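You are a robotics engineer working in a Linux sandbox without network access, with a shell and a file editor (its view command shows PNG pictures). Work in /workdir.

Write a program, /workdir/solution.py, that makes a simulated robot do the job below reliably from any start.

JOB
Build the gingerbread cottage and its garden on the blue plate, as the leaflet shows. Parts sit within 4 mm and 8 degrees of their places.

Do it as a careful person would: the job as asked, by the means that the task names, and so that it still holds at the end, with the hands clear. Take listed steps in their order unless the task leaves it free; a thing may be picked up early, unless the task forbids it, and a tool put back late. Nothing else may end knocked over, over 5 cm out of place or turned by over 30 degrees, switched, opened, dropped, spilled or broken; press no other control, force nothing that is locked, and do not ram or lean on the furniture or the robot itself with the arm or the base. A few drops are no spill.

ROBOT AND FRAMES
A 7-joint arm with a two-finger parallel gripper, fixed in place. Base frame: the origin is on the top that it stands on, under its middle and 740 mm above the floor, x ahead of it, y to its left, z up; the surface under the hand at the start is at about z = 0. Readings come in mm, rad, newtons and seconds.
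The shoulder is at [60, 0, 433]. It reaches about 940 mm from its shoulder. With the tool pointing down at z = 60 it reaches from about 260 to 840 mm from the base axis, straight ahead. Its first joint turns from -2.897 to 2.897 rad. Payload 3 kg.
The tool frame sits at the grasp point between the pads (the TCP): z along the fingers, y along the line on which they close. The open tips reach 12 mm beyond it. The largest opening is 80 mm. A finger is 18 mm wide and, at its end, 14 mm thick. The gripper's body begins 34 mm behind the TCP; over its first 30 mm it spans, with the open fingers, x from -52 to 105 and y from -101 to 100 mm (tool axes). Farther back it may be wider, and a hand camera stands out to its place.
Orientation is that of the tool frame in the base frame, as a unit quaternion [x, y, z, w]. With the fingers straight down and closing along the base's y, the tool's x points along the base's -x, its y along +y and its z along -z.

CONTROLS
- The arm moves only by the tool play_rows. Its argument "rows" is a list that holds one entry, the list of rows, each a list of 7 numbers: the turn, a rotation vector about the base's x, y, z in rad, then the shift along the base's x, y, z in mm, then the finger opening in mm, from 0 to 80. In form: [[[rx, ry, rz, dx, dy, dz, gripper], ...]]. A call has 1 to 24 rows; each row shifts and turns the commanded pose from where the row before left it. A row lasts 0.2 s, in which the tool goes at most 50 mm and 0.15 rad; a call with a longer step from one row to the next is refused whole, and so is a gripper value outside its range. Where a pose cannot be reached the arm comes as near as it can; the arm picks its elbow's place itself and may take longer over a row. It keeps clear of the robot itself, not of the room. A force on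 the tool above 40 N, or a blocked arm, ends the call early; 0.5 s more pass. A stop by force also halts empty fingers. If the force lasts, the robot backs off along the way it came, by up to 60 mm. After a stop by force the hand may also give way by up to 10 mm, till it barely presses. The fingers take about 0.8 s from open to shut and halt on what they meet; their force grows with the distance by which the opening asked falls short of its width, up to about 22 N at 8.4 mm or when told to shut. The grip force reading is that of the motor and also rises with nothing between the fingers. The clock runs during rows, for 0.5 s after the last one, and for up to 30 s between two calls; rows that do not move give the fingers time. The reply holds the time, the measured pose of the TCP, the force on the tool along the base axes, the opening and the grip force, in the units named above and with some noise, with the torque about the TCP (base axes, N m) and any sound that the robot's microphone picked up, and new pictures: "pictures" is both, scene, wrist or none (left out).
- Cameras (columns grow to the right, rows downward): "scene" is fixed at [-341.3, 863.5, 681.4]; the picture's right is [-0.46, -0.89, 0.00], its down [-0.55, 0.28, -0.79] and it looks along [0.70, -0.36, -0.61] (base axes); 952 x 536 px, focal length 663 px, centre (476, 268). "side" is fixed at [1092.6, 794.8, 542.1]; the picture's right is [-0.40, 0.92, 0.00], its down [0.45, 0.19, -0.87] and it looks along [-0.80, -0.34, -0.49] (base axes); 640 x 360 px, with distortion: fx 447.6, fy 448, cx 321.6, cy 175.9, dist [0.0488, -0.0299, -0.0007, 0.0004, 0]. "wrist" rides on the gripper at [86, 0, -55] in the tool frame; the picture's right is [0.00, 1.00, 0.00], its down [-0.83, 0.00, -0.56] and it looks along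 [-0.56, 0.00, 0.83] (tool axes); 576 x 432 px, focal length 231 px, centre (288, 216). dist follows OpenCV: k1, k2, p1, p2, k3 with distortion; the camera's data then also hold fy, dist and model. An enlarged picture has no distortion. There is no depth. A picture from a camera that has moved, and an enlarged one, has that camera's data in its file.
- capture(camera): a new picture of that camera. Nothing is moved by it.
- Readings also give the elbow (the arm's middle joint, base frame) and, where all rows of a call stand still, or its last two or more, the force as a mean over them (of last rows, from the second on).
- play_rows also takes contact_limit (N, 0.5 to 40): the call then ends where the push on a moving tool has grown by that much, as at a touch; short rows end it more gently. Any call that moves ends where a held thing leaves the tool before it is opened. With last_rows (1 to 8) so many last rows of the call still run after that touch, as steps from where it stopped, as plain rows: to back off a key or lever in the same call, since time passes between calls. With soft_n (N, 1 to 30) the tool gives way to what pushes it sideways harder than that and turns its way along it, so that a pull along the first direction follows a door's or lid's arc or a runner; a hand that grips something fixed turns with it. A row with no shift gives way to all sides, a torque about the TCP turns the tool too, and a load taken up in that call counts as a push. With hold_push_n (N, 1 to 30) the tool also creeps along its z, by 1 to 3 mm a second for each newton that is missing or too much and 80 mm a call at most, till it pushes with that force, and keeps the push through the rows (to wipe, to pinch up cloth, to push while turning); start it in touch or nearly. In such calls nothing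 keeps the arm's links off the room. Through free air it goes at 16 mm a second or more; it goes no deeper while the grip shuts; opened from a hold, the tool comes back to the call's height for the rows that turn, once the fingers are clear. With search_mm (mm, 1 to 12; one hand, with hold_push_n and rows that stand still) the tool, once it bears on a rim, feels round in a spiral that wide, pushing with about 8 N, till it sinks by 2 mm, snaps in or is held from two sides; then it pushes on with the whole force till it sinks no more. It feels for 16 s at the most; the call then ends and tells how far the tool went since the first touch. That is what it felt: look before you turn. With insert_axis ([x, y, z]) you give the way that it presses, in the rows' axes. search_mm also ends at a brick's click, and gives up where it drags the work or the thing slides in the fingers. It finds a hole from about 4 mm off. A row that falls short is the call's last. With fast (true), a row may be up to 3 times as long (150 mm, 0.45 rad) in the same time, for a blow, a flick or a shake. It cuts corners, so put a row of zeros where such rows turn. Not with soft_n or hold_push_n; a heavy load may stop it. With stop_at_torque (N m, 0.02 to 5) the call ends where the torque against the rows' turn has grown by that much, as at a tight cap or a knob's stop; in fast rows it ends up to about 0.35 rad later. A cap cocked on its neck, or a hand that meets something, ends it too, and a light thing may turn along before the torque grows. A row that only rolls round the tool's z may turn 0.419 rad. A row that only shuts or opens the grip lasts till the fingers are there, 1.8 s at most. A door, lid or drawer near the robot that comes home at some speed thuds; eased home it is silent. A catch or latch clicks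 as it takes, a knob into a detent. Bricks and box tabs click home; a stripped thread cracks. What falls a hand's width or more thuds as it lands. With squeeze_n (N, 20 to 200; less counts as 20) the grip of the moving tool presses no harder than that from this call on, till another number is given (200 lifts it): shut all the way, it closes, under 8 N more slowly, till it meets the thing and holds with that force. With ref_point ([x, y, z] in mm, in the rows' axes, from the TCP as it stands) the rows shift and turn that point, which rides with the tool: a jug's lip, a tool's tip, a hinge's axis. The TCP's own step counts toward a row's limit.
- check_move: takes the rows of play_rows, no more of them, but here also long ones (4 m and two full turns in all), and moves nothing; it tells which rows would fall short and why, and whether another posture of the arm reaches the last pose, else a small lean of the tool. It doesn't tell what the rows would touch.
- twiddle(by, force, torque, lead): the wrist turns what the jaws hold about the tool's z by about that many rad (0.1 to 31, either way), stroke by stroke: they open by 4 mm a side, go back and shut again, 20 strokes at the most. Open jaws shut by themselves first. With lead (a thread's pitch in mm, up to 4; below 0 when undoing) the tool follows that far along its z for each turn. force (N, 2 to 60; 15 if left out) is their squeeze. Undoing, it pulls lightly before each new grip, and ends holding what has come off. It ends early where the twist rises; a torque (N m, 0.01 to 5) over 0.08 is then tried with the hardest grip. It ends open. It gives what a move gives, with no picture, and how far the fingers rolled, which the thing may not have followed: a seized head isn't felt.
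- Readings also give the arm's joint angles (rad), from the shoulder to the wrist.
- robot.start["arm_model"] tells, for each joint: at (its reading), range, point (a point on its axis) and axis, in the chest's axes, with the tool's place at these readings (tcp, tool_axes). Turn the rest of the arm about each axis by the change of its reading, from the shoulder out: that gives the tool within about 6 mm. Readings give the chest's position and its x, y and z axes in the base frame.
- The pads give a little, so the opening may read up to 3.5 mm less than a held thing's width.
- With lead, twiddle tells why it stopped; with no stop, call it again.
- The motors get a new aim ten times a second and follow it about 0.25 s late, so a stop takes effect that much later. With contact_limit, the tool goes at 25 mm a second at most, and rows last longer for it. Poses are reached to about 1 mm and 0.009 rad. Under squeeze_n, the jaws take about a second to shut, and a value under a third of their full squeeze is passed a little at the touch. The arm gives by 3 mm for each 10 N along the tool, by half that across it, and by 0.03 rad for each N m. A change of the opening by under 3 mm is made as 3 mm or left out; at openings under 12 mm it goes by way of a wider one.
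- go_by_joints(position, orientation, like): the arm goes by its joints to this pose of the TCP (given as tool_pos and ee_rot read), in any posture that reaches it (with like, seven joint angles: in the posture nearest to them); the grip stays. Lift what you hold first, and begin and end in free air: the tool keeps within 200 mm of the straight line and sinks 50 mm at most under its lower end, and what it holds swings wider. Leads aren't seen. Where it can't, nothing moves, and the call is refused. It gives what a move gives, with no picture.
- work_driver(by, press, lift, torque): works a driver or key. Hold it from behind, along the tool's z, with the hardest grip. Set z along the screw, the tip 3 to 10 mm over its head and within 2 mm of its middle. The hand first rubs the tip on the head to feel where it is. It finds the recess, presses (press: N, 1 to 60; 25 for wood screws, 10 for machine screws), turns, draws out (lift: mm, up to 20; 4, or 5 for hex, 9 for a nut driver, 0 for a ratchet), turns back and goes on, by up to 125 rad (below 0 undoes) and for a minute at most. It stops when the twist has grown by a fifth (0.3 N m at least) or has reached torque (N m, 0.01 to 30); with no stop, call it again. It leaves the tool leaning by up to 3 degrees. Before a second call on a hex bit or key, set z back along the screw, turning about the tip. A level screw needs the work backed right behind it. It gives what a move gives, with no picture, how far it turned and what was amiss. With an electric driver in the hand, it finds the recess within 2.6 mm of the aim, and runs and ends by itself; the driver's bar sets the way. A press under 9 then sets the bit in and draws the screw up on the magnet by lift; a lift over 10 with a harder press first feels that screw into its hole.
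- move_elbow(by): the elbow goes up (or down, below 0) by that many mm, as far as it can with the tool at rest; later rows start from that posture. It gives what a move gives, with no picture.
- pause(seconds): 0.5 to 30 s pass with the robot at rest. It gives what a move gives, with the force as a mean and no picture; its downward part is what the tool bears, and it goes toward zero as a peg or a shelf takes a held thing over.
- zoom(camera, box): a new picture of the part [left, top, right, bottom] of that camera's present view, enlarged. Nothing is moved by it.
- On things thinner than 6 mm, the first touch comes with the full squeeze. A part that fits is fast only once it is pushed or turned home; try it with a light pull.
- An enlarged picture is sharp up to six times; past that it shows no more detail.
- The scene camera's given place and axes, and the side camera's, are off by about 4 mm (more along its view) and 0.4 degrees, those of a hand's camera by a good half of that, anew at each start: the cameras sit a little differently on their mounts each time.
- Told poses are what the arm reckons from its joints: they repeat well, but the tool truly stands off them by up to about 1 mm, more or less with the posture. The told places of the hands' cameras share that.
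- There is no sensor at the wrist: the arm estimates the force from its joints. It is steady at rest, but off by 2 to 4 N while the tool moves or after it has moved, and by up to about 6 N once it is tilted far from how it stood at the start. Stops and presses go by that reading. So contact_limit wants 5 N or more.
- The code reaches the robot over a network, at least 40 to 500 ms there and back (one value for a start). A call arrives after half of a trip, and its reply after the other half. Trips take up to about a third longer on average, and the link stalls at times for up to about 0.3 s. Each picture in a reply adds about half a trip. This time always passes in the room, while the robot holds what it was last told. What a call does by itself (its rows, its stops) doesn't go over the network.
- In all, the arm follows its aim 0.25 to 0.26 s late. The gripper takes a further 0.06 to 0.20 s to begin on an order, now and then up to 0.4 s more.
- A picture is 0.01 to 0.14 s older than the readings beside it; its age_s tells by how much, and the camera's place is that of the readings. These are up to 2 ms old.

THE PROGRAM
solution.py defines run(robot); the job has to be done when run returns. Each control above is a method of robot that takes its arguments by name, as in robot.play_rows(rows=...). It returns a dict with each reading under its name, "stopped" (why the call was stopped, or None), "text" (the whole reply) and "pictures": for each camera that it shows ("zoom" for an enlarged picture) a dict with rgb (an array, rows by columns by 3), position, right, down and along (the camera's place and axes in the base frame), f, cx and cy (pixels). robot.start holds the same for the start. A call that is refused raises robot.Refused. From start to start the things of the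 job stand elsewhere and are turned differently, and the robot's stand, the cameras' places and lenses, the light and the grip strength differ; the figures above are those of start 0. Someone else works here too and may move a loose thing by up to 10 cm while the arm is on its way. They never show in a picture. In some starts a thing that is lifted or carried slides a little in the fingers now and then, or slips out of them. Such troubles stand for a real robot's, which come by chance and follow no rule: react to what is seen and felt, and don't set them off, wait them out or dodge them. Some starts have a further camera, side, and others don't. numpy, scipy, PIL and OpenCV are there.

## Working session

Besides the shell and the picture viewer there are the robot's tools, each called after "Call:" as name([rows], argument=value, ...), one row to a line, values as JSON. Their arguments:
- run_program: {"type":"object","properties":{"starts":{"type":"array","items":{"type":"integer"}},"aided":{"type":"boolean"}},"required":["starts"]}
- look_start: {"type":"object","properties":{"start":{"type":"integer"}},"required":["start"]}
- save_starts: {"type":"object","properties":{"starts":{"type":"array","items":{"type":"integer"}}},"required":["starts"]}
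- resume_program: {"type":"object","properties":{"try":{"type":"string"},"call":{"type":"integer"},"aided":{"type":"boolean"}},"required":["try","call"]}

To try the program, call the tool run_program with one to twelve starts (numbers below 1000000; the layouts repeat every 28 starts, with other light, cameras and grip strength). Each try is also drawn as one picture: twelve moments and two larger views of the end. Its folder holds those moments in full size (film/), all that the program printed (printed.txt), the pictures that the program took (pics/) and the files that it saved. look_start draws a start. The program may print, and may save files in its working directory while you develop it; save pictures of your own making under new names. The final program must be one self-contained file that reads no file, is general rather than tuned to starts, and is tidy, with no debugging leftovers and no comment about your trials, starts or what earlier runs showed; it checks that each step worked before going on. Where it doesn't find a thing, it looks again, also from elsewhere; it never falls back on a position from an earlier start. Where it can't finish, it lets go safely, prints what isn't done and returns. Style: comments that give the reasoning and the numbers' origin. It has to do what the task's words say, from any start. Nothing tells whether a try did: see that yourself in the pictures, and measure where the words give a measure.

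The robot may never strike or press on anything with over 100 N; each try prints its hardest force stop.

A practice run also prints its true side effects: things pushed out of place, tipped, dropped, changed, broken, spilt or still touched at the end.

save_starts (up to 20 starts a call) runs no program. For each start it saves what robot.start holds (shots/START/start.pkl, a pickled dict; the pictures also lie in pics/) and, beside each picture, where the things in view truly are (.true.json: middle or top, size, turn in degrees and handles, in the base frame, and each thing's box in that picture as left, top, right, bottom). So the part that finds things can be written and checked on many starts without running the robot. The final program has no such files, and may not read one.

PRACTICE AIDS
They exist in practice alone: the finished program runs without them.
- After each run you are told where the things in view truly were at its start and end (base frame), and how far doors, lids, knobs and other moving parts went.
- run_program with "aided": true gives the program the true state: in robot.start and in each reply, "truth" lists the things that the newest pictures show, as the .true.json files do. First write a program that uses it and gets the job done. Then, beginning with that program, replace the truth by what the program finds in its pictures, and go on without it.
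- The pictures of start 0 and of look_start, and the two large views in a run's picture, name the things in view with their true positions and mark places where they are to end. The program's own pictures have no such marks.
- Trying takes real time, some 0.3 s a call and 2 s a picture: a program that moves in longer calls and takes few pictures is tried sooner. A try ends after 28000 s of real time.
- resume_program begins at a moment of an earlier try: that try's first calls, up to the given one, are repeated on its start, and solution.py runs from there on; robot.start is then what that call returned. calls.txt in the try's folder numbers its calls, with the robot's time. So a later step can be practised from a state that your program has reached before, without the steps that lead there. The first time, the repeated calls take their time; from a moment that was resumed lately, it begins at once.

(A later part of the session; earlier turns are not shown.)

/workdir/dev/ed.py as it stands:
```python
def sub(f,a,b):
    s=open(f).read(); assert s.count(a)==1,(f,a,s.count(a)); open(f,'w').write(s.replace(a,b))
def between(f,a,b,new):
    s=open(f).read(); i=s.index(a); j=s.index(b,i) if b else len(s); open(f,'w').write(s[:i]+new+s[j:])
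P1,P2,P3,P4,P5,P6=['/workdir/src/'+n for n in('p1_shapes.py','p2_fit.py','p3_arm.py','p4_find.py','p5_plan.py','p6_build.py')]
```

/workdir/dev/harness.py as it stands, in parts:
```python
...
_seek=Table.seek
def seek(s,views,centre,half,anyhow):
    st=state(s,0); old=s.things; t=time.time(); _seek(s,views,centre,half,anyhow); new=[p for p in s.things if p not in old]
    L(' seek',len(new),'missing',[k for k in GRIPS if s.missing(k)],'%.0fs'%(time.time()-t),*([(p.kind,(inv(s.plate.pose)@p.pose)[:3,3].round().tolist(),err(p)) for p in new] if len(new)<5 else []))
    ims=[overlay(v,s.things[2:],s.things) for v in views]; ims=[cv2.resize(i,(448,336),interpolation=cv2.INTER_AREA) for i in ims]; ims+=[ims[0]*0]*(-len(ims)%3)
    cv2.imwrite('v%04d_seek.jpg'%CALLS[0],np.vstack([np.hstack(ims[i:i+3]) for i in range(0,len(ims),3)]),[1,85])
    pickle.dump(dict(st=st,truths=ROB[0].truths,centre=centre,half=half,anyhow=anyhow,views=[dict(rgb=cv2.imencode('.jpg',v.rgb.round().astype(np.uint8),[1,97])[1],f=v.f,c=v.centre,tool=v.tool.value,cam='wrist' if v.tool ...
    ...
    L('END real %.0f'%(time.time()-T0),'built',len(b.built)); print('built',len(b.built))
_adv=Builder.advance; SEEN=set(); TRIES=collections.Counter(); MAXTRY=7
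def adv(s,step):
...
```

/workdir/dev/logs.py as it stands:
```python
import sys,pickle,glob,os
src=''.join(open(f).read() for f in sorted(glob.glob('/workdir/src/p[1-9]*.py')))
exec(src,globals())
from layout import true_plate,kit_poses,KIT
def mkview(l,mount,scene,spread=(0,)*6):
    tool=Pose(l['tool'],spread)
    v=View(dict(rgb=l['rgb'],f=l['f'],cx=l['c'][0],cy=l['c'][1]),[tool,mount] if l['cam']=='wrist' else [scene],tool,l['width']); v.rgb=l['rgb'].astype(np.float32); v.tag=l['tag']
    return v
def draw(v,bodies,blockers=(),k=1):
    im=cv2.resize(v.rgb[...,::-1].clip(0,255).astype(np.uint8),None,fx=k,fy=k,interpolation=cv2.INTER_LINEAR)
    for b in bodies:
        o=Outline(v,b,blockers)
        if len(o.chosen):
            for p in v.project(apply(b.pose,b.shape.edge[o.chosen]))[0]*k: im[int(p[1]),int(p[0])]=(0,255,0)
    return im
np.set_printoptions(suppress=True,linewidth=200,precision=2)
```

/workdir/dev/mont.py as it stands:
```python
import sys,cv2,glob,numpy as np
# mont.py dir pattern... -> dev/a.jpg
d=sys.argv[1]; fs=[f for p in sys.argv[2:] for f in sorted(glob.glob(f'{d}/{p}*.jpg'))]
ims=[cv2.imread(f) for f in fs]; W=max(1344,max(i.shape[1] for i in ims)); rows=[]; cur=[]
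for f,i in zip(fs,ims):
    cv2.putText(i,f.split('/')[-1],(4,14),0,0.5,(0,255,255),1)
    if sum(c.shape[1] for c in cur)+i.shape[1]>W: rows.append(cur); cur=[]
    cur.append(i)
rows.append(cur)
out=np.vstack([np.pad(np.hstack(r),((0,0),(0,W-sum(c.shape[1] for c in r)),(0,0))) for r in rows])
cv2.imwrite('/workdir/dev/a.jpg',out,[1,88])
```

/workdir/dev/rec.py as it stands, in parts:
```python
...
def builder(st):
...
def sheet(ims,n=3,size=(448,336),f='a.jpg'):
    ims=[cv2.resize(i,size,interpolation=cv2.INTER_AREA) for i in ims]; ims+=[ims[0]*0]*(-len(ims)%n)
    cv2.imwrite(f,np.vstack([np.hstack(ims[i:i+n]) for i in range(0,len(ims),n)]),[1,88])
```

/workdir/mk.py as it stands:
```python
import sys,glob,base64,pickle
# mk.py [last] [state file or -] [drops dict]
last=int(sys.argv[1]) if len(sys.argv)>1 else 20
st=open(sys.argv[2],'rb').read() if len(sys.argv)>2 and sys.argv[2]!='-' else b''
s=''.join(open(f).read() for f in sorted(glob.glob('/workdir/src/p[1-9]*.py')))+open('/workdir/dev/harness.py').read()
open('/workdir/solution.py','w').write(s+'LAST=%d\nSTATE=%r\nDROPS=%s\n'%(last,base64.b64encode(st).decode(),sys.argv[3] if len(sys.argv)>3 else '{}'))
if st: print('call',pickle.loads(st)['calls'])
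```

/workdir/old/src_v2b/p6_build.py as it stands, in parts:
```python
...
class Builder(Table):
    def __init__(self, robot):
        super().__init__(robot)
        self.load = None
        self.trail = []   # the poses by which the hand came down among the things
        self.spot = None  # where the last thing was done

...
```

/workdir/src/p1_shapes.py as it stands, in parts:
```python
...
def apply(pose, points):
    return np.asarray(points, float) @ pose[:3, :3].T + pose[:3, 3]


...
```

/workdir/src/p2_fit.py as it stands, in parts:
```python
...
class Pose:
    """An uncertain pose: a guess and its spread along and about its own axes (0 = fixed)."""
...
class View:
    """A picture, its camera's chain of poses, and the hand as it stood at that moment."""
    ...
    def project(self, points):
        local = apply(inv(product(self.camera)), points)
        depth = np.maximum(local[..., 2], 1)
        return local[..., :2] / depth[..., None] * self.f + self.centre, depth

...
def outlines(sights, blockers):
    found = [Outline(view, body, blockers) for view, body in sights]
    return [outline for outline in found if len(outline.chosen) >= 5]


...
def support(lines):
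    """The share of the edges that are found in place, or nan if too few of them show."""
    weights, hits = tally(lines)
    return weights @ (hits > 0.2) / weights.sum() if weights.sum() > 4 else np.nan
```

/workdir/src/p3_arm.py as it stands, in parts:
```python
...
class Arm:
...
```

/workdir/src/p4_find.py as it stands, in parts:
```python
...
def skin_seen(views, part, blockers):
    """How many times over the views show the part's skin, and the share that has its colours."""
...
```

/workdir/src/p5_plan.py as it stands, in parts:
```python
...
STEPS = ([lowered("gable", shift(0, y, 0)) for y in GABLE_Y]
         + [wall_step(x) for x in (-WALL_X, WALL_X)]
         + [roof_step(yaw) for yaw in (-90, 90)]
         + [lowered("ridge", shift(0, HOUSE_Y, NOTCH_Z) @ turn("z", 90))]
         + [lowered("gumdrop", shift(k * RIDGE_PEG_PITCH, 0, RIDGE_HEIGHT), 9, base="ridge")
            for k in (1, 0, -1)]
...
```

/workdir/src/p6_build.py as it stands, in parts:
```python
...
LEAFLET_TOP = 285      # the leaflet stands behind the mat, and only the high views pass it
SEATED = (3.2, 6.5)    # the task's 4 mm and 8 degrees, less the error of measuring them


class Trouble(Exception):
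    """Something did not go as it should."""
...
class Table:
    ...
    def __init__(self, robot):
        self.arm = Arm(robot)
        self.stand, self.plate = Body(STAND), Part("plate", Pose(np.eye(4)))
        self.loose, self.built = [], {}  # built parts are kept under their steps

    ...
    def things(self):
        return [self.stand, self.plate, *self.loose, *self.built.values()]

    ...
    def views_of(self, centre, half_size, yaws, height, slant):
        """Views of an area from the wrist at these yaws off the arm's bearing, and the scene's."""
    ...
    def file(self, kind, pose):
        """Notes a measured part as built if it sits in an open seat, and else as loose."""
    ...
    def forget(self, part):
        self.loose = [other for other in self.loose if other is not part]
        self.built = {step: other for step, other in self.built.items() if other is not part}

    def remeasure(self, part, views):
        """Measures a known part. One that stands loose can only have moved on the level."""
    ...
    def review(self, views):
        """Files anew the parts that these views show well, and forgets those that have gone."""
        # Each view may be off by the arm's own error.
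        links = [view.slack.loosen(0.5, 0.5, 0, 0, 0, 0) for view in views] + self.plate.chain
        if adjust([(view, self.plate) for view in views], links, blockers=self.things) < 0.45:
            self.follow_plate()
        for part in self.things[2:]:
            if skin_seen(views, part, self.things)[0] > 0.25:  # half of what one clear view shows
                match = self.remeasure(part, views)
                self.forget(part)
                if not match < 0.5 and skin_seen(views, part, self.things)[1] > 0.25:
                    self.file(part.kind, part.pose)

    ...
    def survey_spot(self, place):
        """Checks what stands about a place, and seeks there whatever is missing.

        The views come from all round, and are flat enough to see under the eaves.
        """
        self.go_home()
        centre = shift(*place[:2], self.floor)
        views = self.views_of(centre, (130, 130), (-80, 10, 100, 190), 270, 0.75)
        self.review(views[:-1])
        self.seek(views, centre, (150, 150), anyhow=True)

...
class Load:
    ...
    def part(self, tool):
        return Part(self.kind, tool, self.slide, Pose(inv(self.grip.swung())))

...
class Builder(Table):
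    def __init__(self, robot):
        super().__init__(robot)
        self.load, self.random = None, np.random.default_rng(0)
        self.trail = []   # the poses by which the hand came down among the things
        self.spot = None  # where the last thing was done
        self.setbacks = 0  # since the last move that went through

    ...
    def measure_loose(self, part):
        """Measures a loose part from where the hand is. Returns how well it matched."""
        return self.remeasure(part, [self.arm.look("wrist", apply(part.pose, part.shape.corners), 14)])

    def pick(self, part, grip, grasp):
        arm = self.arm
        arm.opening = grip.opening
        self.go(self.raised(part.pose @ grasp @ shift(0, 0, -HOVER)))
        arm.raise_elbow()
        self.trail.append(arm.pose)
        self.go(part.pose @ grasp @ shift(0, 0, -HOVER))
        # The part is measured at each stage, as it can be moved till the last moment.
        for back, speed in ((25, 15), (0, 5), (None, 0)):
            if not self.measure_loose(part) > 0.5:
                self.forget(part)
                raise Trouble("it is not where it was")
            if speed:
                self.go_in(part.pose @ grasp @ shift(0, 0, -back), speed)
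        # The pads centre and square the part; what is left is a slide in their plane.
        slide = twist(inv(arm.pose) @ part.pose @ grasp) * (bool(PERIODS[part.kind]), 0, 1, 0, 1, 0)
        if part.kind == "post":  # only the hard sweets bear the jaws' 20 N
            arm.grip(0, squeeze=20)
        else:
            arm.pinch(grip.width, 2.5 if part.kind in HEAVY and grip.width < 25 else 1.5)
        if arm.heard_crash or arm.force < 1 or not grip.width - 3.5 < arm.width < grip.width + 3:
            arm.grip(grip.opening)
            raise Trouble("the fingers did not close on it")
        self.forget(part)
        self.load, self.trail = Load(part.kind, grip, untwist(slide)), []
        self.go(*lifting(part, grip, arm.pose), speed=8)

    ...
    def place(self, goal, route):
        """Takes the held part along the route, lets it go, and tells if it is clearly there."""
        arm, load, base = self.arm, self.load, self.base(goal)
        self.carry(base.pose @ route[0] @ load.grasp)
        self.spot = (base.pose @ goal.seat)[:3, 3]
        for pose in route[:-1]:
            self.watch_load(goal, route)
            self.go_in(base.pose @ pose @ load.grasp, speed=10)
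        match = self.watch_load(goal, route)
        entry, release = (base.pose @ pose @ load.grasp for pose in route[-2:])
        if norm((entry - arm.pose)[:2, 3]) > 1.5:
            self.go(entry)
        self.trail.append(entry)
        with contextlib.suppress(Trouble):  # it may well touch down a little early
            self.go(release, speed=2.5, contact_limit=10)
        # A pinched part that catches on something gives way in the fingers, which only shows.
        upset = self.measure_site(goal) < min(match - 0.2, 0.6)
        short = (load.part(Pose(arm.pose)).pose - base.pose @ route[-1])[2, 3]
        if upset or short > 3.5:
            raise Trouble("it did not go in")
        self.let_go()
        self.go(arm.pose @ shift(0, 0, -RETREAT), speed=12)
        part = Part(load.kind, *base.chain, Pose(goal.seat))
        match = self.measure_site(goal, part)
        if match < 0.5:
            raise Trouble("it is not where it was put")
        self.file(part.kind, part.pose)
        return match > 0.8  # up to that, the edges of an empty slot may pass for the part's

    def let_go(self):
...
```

```bash
cd /workdir; grep 'review\|seek\|STEP\|TROUBLE\|plan\|STOP\|FAIL' runs/055_start47/log.txt | sed 's/  */ /g' | cut -c1-420 | head -60
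```

```text
519 777 review dropped {'door': 1} unbuilt [11] tre 0.93 s0.4 c0.82 1/1 pos 0.92 s0.6 c0.88 0/0 pos 0.94 s0.4 c0.80 0/0 rac 0.88 s0.3 c0.81 1/0 rac 0.91 s0.3 c0.84 1/0 gab 0.87 s0.3 c0.82 0/0 gab 0.95 s0.4 c0.82 1/0 wal 0.97 s0.3 c0.87 1/1 wal 0.99 s0.3 c0.88 0/0 roo 0.97 s1.1 c0.46 1/0 roo 0.96 s1.0 c0.47 0/0 rid 0.92 s1.0 c0.86 0/0 gum 1.00 s0.5 c0.93 1/1 gum 0.99 s1.2 c0.93 1/0 gum 0.99 s1.1 c0.92 0/1 chi 0.87 s0.
519 777 seek 1 missing [] 9s ('door', [-0.0, -41.0, 19.0], 'ERR [0. 1. 0.] tilt 108/107')
519 777 STEP 11 door real 692 [ 1.1 0.5 0.1 1.9 -0. 0.7 -3.3]
521 796 plan g20 15.1 ('REST', [287.0, -145.0, -4.0, 86.0, -31.0, -31.0]) 1.2s
554 843 STEP 11 door real 755 [ 1.5 1. 0.1 1.5 0.2 1. -2.6]
556 850 plan g4 9.3 ('REST', [381.0, -151.0, -8.0, 0.0, 0.0, -69.0]) 1.8s
590 896 STEP 11 door real 808 [ 2. 1.1 0.2 1.5 -1.3 1.4 -0.5]
593 907 plan g0 6.3 seat 0.5s
637 965 STEP 12 tree real 887 [ 1.1 1.1 0.2 1.2 -0.4 1.6 -0.1]
639 971 plan g0 0.7 seat 0.7s
668 1012 STEP 13 tree real 957 [ 1. 0.4 0.2 2.6 -0.3 0.2 1.4]
671 1021 plan g0 0.0 seat 0.8s
729 1108 STEP 14 post real 1061 [ 0.8 0.5 0.1 2.3 -0.2 0.4 -2.1]
731 1114 plan g0 0.7 seat 3.0s
757 1150 STEP 15 post real 1112 [ 0.7 0.9 0.4 1.6 -0.1 0.8 -2.3]
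759 1156 plan g0 1.4 seat 2.5s
786 1198 STEP 16 post real 1170 [ 0.7 1. 0.5 1.6 -0.5 1. -2.7]
788 1206 plan g0 2.5 seat 2.5s
816 1249 STEP 17 post real 1221 [ 0.8 0.9 0.5 1.7 -0.5 0.9 -2.8]
819 1258 plan g0 3.6 seat 2.9s
838 1296 STOP play_rows stopped in row 6: touch [-1.2, 0.5, -0.6] [207.7, 551.7, 61.7] 9.9 20.5
841 1296 TROUBLE post it did not go in [ 74.1 -94.5 45.6]
879 1353 review dropped {} unbuilt [] rac 0.90 s0.3 c0.89 0/0 rac 0.92 s0.3 c0.83 0/0 gab 0.89 s0.3 c0.78 1/1 gab 0.93 s0.4 c0.83 0/0 wal 0.83 s0.3 c0.89 1/1 wal 0.89 s0.3 c0.87 0/0 roo 0.96 s0.9 c0.52 2/0 roo 0.91 s0.9 c0.61 2/0 rid 0.94 s0.8 c0.83 1/1 gum 0.98 s0.5 c0.93 1/0 gum 0.99 s1.0 c0.94 0/1 gum 0.99 s1.0 c0.94 0/0 chi 0.88 s0.7 c0.69 0/0 doo 0.84 s0.5 c0.86 1/1 tre 0.93 s1.0 c0.85 1/0 tre 0.91 s0.8 c0.77 1/
879 1353 seek 0 missing [] 1s
879 1353 STEP 18 stem real 1341 [ 0.6 0.6 0.5 1.9 -0.4 0.8 -3. ]
881 1366 plan g0 2.9 seat 1.9s
911 1408 STEP 19 cap real 1403 [ 1.3 0.8 0.2 1.9 -0.7 1. -0.4]
913 1414 plan g2 2.2 seat 2.5s
959 1490 review dropped {'stem': 1} unbuilt [18] rac 0.89 s0.3 c0.86 0/0 rac 0.93 s0.3 c0.86 0/0 gab 0.88 s0.3 c0.77 0/0 gab 0.94 s0.4 c0.84 0/0 wal 0.92 s0.3 c0.88 1/0 wal 0.97 s0.3 c0.89 0/0 roo 0.97 s1.1 c0.49 0/0 roo 0.96 s1.1 c0.53 0/0 rid 0.91 s1.0 c0.84 0/0 gum 0.96 s0.6 c0.95 0/0 gum 1.00 s1.2 c0.94 0/0 gum 0.98 s1.2 c0.93 0/0 chi 0.90 s0.7 c0.67 0/0 doo 0.81 s0.5 c0.86 0/1 tre 0.93 s1.0 c0.86 0/0 tre 0.88 s0
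959 1490 seek 0 missing ['stem'] 7s
959 1490 STEP 18 stem real 1542 [ 0.9 0.5 0.3 1.9 -0.2 0.7 -3.1]
960 1506 TROUBLE stem none was found [ -1.3 -0.9 244.3]
975 1528 review dropped {} unbuilt [] rac 0.90 s1.0 c0.85 1/0 gab 0.90 s0.4 c0.87 0/0 wal 0.87 s0.4 c0.71 0/0 roo 0.98 s0.3 c0.74 1/0 roo 0.92 s0.7 c0.73 0/0 rid 0.98 s0.6 c0.88 0/0 gum 1.00 s0.5 c0.98 1/0 gum 1.00 s0.9 c0.92 0/1 gum 1.00 s1.0 c0.92 0/1 chi 0.91 s0.6 c0.70 0/0 doo 0.86 s0.5 c0.87 1/3 tre 0.91 s1.5 c0.83 0/0 pos 0.90 s0.8 c0.92 0/0 pos 0.89 s0.9 c0.93 0/0 pos 0.91 s1.3 c0.91 0/0 cap 0.97 s1.5 c0.87 1/
975 1528 seek 0 missing ['stem'] 6s
1007 1581 seek 0 missing ['stem'] 12s
1038 1636 seek 0 missing ['stem'] 12s
1069 1692 seek 0 missing ['stem'] 12s
1069 1692 STEP 18 stem real 1782 [ 2.1 0. -0.3 2.5 0. 0.6 1.6]
1071 1713 TROUBLE stem none was found [ -0. -0.2 243.9]
1086 1734 review dropped {} unbuilt [] rac 0.89 s1.0 c0.86 0/0 gab 0.88 s0.4 c0.85 0/0 wal 0.87 s0.4 c0.70 1/1 roo 0.96 s0.3 c0.34 0/0 roo 0.94 s0.7 c0.63 0/0 rid 0.96 s0.6 c0.89 0/0 gum 1.00 s0.5 c0.97 0/0 gum 1.00 s0.9 c0.91 0/0 gum 1.00 s1.0 c0.90 0/1 chi 0.90 s0.6 c0.75 0/1 doo 0.82 s0.5 c0.88 0/1 tre 0.90 s1.5 c0.83 0/0 pos 0.89 s0.8 c0.92 0/0 pos 0.89 s0.9 c0.93 0/0 pos 0.90 s1.3 c0.92 0/0 cap 0.97 s1.5 c0.87 0
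1086 1734 seek 0 missing ['stem'] 6s
1118 1788 seek 0 missing ['stem'] 11s
1149 1843 seek 0 missing ['stem'] 13s
1180 1898 seek 0 missing ['stem'] 12s
1180 1898 STEP 18 stem real 2015 [ 2. 0. -0.2 2.5 0. 0.6 1.6]
1181 1918 TROUBLE stem none was found [ -0.1 -0.5 243.9]
1196 1939 review dropped {} unbuilt [] rac 0.89 s1.0 c0.85 0/0 gab 0.86 s0.4 c0.85 0/0 wal 0.90 s0.4 c0.70 0/0 roo 0.99 s0.3 c0.53 0/0 roo 0.88 s0.7 c0.73 0/0 rid 0.98 s0.6 c0.87 0/0 gum 1.00 s0.5 c0.97 0/0 gum 0.99 s0.9 c0.92 0/1 gum 1.00 s1.0 c0.90 0/0 chi 0.91 s0.6 c0.70 0/1 doo 0.82 s0.5 c0.88 0/0 tre 0.91 s1.5 c0.83 0/0 pos 0.89 s0.8 c0.93 0/0 pos 0.90 s0.9 c0.93 0/0 pos 0.89 s1.3 c0.92 0/0 cap 0.97 s1.5 c0.87 0
1196 1939 seek 0 missing ['stem'] 6s
1228 1994 seek 0 missing ['stem'] 11s
1259 2049 seek 0 missing ['stem'] 13s
1290 2104 seek 0 missing ['stem'] 15s
1290 2104 STEP 18 stem real 2276 [ 2.4 0.1 -0.6 2.5 0.1 0.6 1.6]
1292 2128 TROUBLE stem none was found [ -0.3 -0.3 243.4]
1307 2150 review dropped {} unbuilt [] rac 0.90 s1.0 c0.86 0/0 gab 0.87 s0.4 c0.85 0/0 wal 0.87 s0.4 c0.69 1/0 roo 0.97 s0.3 c0.58 0/0 roo 0.90 s0.7 c0.65 0/0 rid 0.96 s0.6 c0.88 0/0 gum 1.00 s0.5 c0.97 0/0 gum 1.00 s0.9 c0.92 0/0 gum 1.00 s1.0 c0.91 0/0 chi 0.91 s0.6 c0.70 0/0 doo 0.82 s0.6 c0.90 0/0 tre 0.91 s1.5 c0.83 0/0 pos 0.88 s0.8 c0.93 0/0 pos 0.90 s0.9 c0.93 0/0 pos 0.91 s1.3 c0.92 0/0 cap 0.97 s1.5 c0.87 0
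1307 2150 seek 0 missing ['stem'] 8s
1339 2207 seek 0 missing ['stem'] 15s
1370 2266 seek 0 missing ['stem'] 14s
1401 2323 seek 0 missing ['stem'] 15s
1401 2323 STEP 18 stem real 2552 [ 2. 0. -0.2 2.5 0. 0.6 1.6]
1402 2344 TROUBLE stem none was found [ 0.3 0.5 243.7]
```

```bash
cd /workdir; grep '^959.*review' runs/055_start47/log.txt | cut -c380-; cd dev; cat > trev.py <<'E'
from rec import *
def load(f):
    d=pickle.load(open(f,'rb')); b=builder(d['st']); V=[]
    for l in d['views']:
        tool=Pose(l['tool']); rgb=cv2.imdecode(l['rgb'],1); v=View(dict(rgb=rgb,f=l['f'],cx=l['c'][0],cy=l['c'][1]),[tool,b.arm.mount],tool,l['width']); v.rgb=rgb.astype(np.float32); V.append(v)
    return d,b,V
if __name__=='__main__':
    d,b,V=load('../runs/'+sys.argv[1]+'.pkl'); k=sys.argv[2]; part=[p for p in b.things[2:] if p.kind==k][int(sys.argv[3]) if len(sys.argv)>3 else 0]
    ims=[draw(v,[part],b.things) for v in V]; cr=[]
    for v in V:
        c=v.project(apply(part.pose,part.shape.middle))[0]; im=draw(v,[part],b.things,3); r=int(3*45*v.f/350); x,y=(c*3).astype(int); cr.append(np.pad(im,((r,r),(r,r),(0,0)))[y:y+2*r,x:x+2*r])
        print(skin_seen([v],part,b.things),support(outlines([(v,part)],b.things)))
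    sheet(ims+cr,4,(336,252))
E
python3 trev.py 055_start47/r0959 stem
```

```text
86 0/1 tre 0.93 s1.0 c0.86 0/0 tre 0.88 s0.8 c0.79 0/0 pos 0.88 s0.8 c0.91 0/0 pos 0.88 s0.9 c0.92 0/0 pos 0.89 s0.9 c0.92 0/0 pos 0.88 s1.0 c0.94 0/1 ste 0.90 s0.3 c0.05 1/0 cap 0.99 s1.3 c0.85 0/0
(0.0, np.float64(1.0)) nan
(0.128, np.float64(0.08160185272043402)) 0.49883570073691547
(0.0, np.float64(1.0)) nan
(0.14, np.float64(0.10940587437815136)) 0.8892280625819363
```

View /workdir/dev/a.jpg

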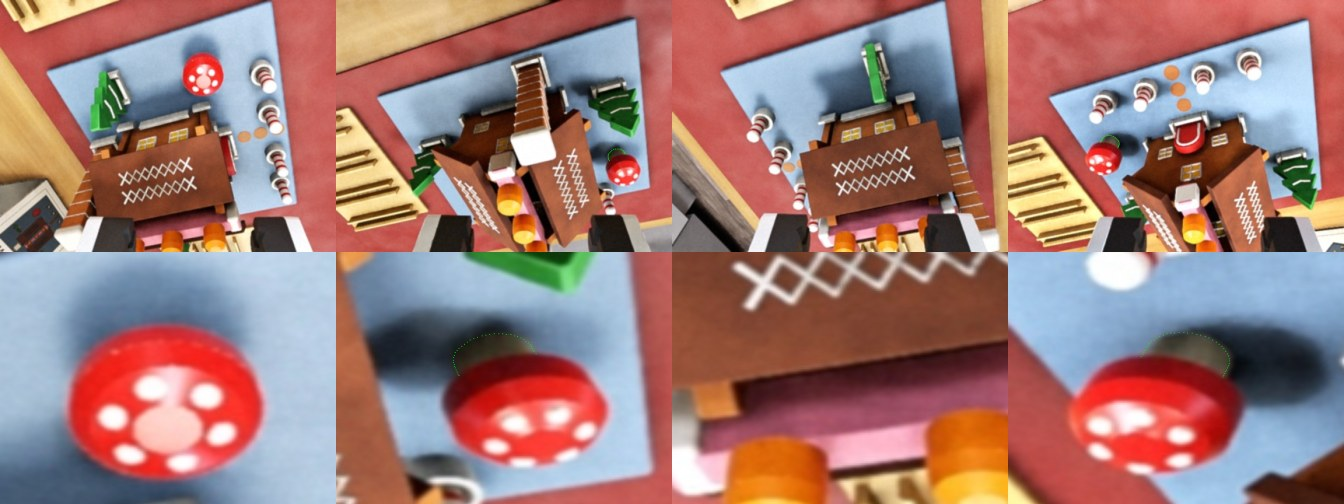

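```bash
cd /workdir/dev; cat > e1.py <<'E'
from ed import *
between(P6,'        for part in self.things[2:]:\n            if skin_seen','    def seek(','''        # A mushroom's cap that sits right vouches for the stem in its shadow.
        capped = STEPS[-1] in self.built and self.built.get(STEPS[-2])
        for part in self.things[2:]:
            # One clear view shows nearly half of a part's skin.
            if part is not capped and skin_seen(views, part, self.things)[0] > 0.25:
                match = self.remeasure(part, views)
                coloured = skin_seen(views, part, self.things)[1] > 0.25
                self.forget(part)
                if not match < (LIKELY if coloured else SURE):
                    self.file(part.kind, part.pose)

''')
sub(P6,'''less the error of measuring them
''','''less the error of measuring them
# Shares of a part's edges that match. Up to SURE, those of an empty slot may pass for them.
LIKELY, SURE = 0.5, 0.8
''')
sub(P6,'''        return match > 0.8  # up to that, the edges of an empty slot may pass for the part's
''','''        return match > SURE
''')
sub(P6,'        if match < 0.5:\n','        if match < LIKELY:\n')
sub(P6,'self.measure_loose(part) > 0.5','self.measure_loose(part) > LIKELY')
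sub(P6,'''        views = self.views_of(centre, (130, 130), (-80, 10, 100, 190), 270, 0.75)
''','''        yaws = np.arange(4) * 90 + self.random.uniform(-100, -70)  # within the last joint's range
        views = self.views_of(centre, (130, 130), yaws, 270, 0.75)
''')
sub(P6,"        self.load, self.random = None, np.random.default_rng(0)\n","        self.load = None\n")
sub(P6,"        self.arm = Arm(robot)\n","        self.arm, self.random = Arm(robot), np.random.default_rng(0)\n")
E
python3 e1.py; cd ..; python3 mk.py 20 - "{0:[(0.5,0)],4:[(0.9,0)],6:[(0.5,0)],8:[(1.0,0)],10:[(0.6,0)],11:[(0.5,0)],12:[(0.8,0)],15:[(0.9,0)],18:[(0.7,0)],19:[(0.3,0)]}"; sed -i 's/MAXTRY=7/MAXTRY=7/' dev/harness.py
```

```text
(no output)
```

Call:
run_program(starts=[15,16], aided=true)

```text
start 15: the program ran to its end; ended at 1928 s after 1231 calls; force stops 0; side effects: none; picture: runs/056_start15/film.png
truly, at the start (base frame, mm): cottage plate middle [270.0, 449.0, 28.0], turned 179.0 degrees; gingerbread gable middle [504.0, 399.0, 67.0], turned 179.0 degrees; gingerbread gable middle [503.0, 349.0, 67.0], turned 179.0 degrees; gingerbread wall middle [506.0, 499.0, 46.0], turned 179.0 degrees; gingerbread wall middle [505.0, 449.0, 46.0], turned 179.0 degrees; gingerbread roof panel middle [34.0, 408.0, 42.0], turned 179.0 degrees; gingerbread roof panel middle [33.0, 358.0, 42.0], turned 179.0 degrees; wafer ridge middle [273.0, 609.0, 23.0], turned -91.0 degrees; orange gumdrop middle [102.0, 587.0, 17.0], turned 179.0 degrees; orange gumdrop middle [47.0, 588.0, 17.0], turned 179.0 degrees; orange gumdrop middle [-8.0, 589.0, 17.0], turned 179.0 degrees; biscuit door middle [36.0, 508.0, 39.0], turned 179.0 degrees; biscuit tree middle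 [69.0, 458.0, 53.0], turned 179.0 degrees; biscuit tree middle [1.0, 459.0, 53.0], turned 179.0 degrees; fudge chimney middle [-92.0, 371.0, 71.0], turned 179.0 degrees; peppermint post middle [612.0, 577.0, 28.0], turned 179.0 degrees
truly, at the end (base frame, mm): cottage plate middle [270.0, 449.0, 28.0], turned 179.0 degrees; gingerbread gable middle [270.0, 476.0, 70.0], turned 179.0 degrees; gingerbread gable middle [268.0, 389.0, 70.0], turned 179.0 degrees; gingerbread wall middle [226.0, 433.0, 49.0], turned 89.0 degrees; gingerbread wall middle [314.0, 432.0, 49.0], turned 89.0 degrees; gingerbread roof panel middle [228.0, 434.0, 103.0], turned 89.0 degrees; gingerbread roof panel middle [310.0, 431.0, 103.0], turned -91.0 degrees; wafer ridge middle [298.0, 547.0, 37.0], turned -91.0 degrees; orange gumdrop middle [102.0, 587.0, 17.0], turned 179.0 degrees; orange gumdrop middle [47.0, 588.0, 17.0], turned 179.0 degrees; orange gumdrop middle [-8.0, 589.0, 17.0], turned 179.0 degrees; biscuit door middle [35.0, 508.0, 39.0], turned 179.0 degrees; biscuit tree middle [69.0, 457.0, 53.0], turned 179.0 degrees; biscuit tree middle [1.0, 459.0, 53.0], turned 179.0 degrees; fudge chimney middle [-92.0, 371.0, 71.0], turned 179.0 degrees; peppermint post middle [612.0, 577.0, 28.0], turned 179.0 degrees
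T 0 forced drop; T 4 forced drop; T 4 it is not where it was; T 4 it is not where it was; T 4 it is not where it was; T 6 forced drop; T 6 none was found; T 6 none was found; T 6 none was found; T 6 none was found; T 6 none was found; T 6 none was found; FAILED the ridge cannot be put in its place
built 6

start 16: the program ran to its end; ended at 940 s after 663 calls; force stops 0; side effects: none; picture: runs/056_start16/film.png
truly, at the start (base frame, mm): cottage plate middle [306.0, 456.0, 28.0], turned -180.0 degrees; gingerbread gable middle [541.0, 412.0, 67.0], turned -180.0 degrees; gingerbread gable middle [541.0, 362.0, 67.0], turned -180.0 degrees; gingerbread wall middle [541.0, 512.0, 46.0], turned -180.0 degrees; gingerbread wall middle [541.0, 462.0, 46.0], turned -180.0 degrees; gingerbread roof panel middle [71.0, 410.0, 42.0], turned -180.0 degrees; gingerbread roof panel middle [71.0, 360.0, 42.0], turned -180.0 degrees; wafer ridge middle [305.0, 616.0, 23.0], turned -90.0 degrees; orange gumdrop middle [135.0, 590.0, 17.0], turned -180.0 degrees; orange gumdrop middle [80.0, 590.0, 17.0], turned -180.0 degrees; orange gumdrop middle [25.0, 590.0, 17.0], turned -180.0 degrees; biscuit door middle [71.0, 510.0, 39.0], turned -180.0 degrees; biscuit tree middle [105.0, 460.0, 53.0], turned -180.0 degrees; biscuit tree middle [37.0, 460.0, 53.0], turned -180.0 degrees; fudge chimney middle [-54.0, 370.0, 71.0], turned -180.0 degrees; peppermint post middle [645.0, 593.0, 28.0], turned -180.0 degrees
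truly, at the end (base frame, mm): cottage plate middle [306.0, 456.0, 28.0], turned -180.0 degrees; gingerbread gable middle [306.0, 483.0, 70.0], turned -180.0 degrees; gingerbread gable middle [306.0, 397.0, 70.0], turned -180.0 degrees; gingerbread wall middle [262.0, 440.0, 49.0], turned 90.0 degrees; gingerbread wall middle [350.0, 441.0, 49.0], turned 90.0 degrees; gingerbread roof panel middle [265.0, 440.0, 103.0], turned 90.0 degrees; gingerbread roof panel middle [347.0, 440.0, 103.0], turned 90.0 degrees; wafer ridge middle [327.0, 544.0, 43.0], turned -97.0 degrees; orange gumdrop middle [135.0, 590.0, 17.0], turned -180.0 degrees; orange gumdrop middle [80.0, 590.0, 17.0], turned -180.0 degrees; orange gumdrop middle [25.0, 590.0, 17.0], turned -180.0 degrees; biscuit door middle [71.0, 510.0, 39.0], turned -180.0 degrees; biscuit tree middle [105.0, 460.0, 53.0], turned -180.0 degrees; biscuit tree middle [37.0, 460.0, 53.0], turned -180.0 degrees; fudge chimney middle [-54.0, 370.0, 71.0], turned -180.0 degrees; peppermint post middle [645.0, 593.0, 28.0], turned -180.0 degrees
T 0 forced drop; T 4 forced drop; T 4 it is not where it was; T 4 it is not where it was; T 6 forced drop; T 6 none can be reached; T 6 none can be reached; T 6 none can be reached; T 6 none can be reached; T 6 none can be reached; T 6 none can be reached; FAILED the ridge cannot be put in its place
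built 6
```

```bash
cd /workdir; for s in 15 16; do echo == $s; grep 'FORCED\|seek\|STEP\|TROUBLE\|plan\|STOP\|FAIL\|loose 0.[0-6]' runs/056_start$s/log.txt | sed 's/  */ /g; s/real.*//' | cut -c1-150 | awk '/STEP 4/{p=1} p' | head -36; done; ls runs/056_start15 | grep 'seek\|trouble' | tr '\n' ' ';  ls runs/056_start16 | grep 'seek\|trouble' | tr '\n' ' '
```

```text
== 15
288 384 STEP 4 roof panel 
290 392 plan g0 2.0 seat 1.1s
307 420 FORCED DROP [-42.2 18.7 140.7]
309 422 TROUBLE roof panel forced drop [-29.9 17.3 181.8]
326 444 seek 1 missing [] 10s ('roof panel', [-25.0, 29.0, 100.0], 'ERR! [ 21. -20. -19.] tilt 50/79')
326 444 STEP 4 roof panel 
328 464 plan g10 6.0 seat 1.6s
331 470 loose 0.29 [ 0.1 -0.9 -0.3 -0.2] ERR! [ 21. -19. -19.] tilt 50/78
331 470 TROUBLE roof panel it is not where it was [-56.4 6.1 165.5]
348 493 seek 0 missing ['roof panel'] 9s
379 542 seek 1 missing [] 16s ('roof panel', [-44.0, 17.0, 75.0], 'ERR! [ 15. -2. -11.] tilt 50/40')
379 542 STEP 4 roof panel 
382 564 plan g0 3.6 seat 1.6s
385 568 loose 0.51 [ 0.5 1.9 0.2 -0.2] ERR! [ 14. -4. -11.] tilt 50/39
387 571 loose 0.51 [ 0.2 1.1 0.1 -0.3] ERR! [ 14. -5. -11.] tilt 50/38
389 574 loose 0.40 [-0.5 -1.4 -0.3 0.6] ERR! [ 14. -4. -11.] tilt 50/38
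389 574 TROUBLE roof panel it is not where it was [-14.3 16.2 112.8]
408 600 seek 1 missing [] 9s ('roof panel', [-17.0, -12.0, 109.0], 'ERR! [ 22. -4. -23.] tilt 50/88')
408 600 STEP 4 roof panel 
410 621 plan g8 7.3 seat 1.7s
413 627 loose 0.55 [ 0.9 -0.2 -0.4 -1.5] ERR! [ 21. -4. -23.] tilt 50/90
415 630 loose 0.45 [-0.3 0.1 -0.3 -0. ] ERR! [ 21. -4. -22.] tilt 50/91
415 630 TROUBLE roof panel it is not where it was [-33.9 17.1 141.2]
433 656 seek 0 missing ['roof panel'] 9s
464 706 seek 1 missing [] 15s ('roof panel', [-64.0, 21.0, 68.0], 'ERR [-1. -1. -0.] tilt 50/51')
464 706 STEP 4 roof panel 
467 729 plan g3 6.9 seat 1.3s
505 772 STEP 5 roof panel 
508 780 plan g0 2.9 seat 0.5s
539 814 STEP 6 ridge 
541 817 plan g0 4.8 seat 0.4s
553 836 FORCED DROP [ 0.4 -78.8 139.3]
555 838 TROUBLE ridge forced drop [ -0.1 -35.4 163.7]
572 859 seek 0 missing ['ridge'] 10s
603 907 seek 0 missing ['ridge'] 16s
634 957 seek 0 missing ['ridge'] 16s
== 16
283 347 STEP 4 roof panel 
285 354 plan g0 2.1 seat 1.1s
304 382 FORCED DROP [-42.1 17.3 141.1]
306 384 TROUBLE roof panel forced drop [-29.2 18. 182.5]
324 406 seek 0 missing ['roof panel'] 9s
355 452 seek 0 missing ['roof panel'] 14s
386 497 seek 1 missing [] 15s ('roof panel', [-63.0, 21.0, 68.0], 'ERR [-1. 0. -2.] tilt 50/43')
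386 497 STEP 4 roof panel 
388 516 plan g0 3.1 seat 1.6s
391 521 loose 0.36 [ 0. -0.3 -0.9 1.3] ERR [-1. 1. -1.] tilt 50/42
391 521 TROUBLE roof panel it is not where it was [ 11.8 19.3 147.8]
408 543 seek 1 missing [] 9s ('roof panel', [-15.0, 18.0, 105.0], 'ERR! [ 23. -31. -22.] tilt 50/82')
408 543 STEP 4 roof panel 
410 564 plan g10 5.4 seat 1.3s
413 570 loose 0.29 [-0.6 -1. -0. -1.4] ERR! [ 24. -30. -22.] tilt 50/81
413 570 TROUBLE roof panel it is not where it was [-58.8 1.4 164.8]
430 592 seek 0 missing ['roof panel'] 9s
461 638 seek 1 missing [] 14s ('roof panel', [-61.0, 21.0, 66.0], 'ERR [2. 0. 1.] tilt 50/46')
461 638 STEP 4 roof panel 
463 657 plan g3 4.8 seat 1.6s
498 688 STEP 5 roof panel 
500 691 plan g0 2.9 seat 0.5s
531 721 STEP 6 ridge 
533 724 plan g0 4.0 seat 0.4s
545 742 FORCED DROP [ -0.1 -79. 139.2]
547 744 TROUBLE ridge forced drop [ -0. -35.4 164.8]
564 764 seek 1 missing [] 10s ('ridge', [-21.0, -88.0, 32.0], 'ERR! [1. 0. 9.] tilt 0/180')
564 764 STEP 6 ridge 
565 782 TROUBLE ridge none can be reached [ 0.7 -0. 245. ]
580 798 seek 0 missing [] 1s
580 798 STEP 6 ridge 
581 807 TROUBLE ridge none can be reached [ 1.3 1. 243.7]
596 824 seek 0 missing [] 1s
596 824 STEP 6 ridge 
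597 834 TROUBLE ridge none can be reached [ -0.8 0.9 244.7]
612 851 seek 0 missing [] 1s
v0054_seek.jpg v0079_trouble.jpg v0094_seek.jpg v0288_seek.jpg v0311_trouble.jpg v0326_seek.jpg v0333_trouble.jpg v0348_seek.jpg v0379_seek.jpg v0391_trouble.jpg v0408_seek.jpg v0417_trouble.jpg v0433_seek.jpg v0464_seek.jpg v0557_trouble.jpg v0572_seek.jpg v0603_seek.jpg v0634_seek.jpg v0665_seek.jpg v0668_trouble.jpg v0681_seek.jpg v0712_seek.jpg v0743_seek.jpg v0774_seek.jpg v0778_trouble.jpg v0791_seek.jpg v0822_seek.jpg v0853_seek.jpg v0884_seek.jpg v0887_trouble.jpg v0900_seek.jpg v0931_seek.jpg v0962_seek.jpg v0993_seek.jpg v0996_trouble.jpg v1009_seek.jpg v1040_seek.jpg v1071_seek.jpg v1103_seek.jpg v1106_trouble.jpg v1119_seek.jpg v1150_seek.jpg v1181_seek.jpg v1212_seek.jpg v1215_trouble.jpg v1228_seek.jpg v1230_trouble.jpg v0053_seek.jpg v0094_trouble.jpg v0109_seek.jpg v0283_seek.jpg v0308_trouble.jpg v0324_seek.jpg v0355_seek.jpg v0386_seek.jpg v0393_trouble.jpg v0408_seek.jpg v0415_trouble.jpg v0430_seek.jpg v0461_seek.jpg v0549_trouble.jpg v0564_seek.jpg v0567_trouble.jpg v0580_seek.jpg v0583_trouble.jpg v0596_seek.jpg v0599_trouble.jpg v0612_seek.jpg v0615_trouble.jpg v0628_seek.jpg v0631_trouble.jpg v0644_seek.jpg v0647_trouble.jpg v0660_seek.jpg v0662_trouble.jpg 
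```

```bash
cd /workdir; python3 dev/mont.py runs/056_start15 v0326 v0557 v0572; cp dev/a.jpg dev/b.jpg; python3 dev/mont.py runs/056_start16 v0549 v0564
```

```text
(no output)
```

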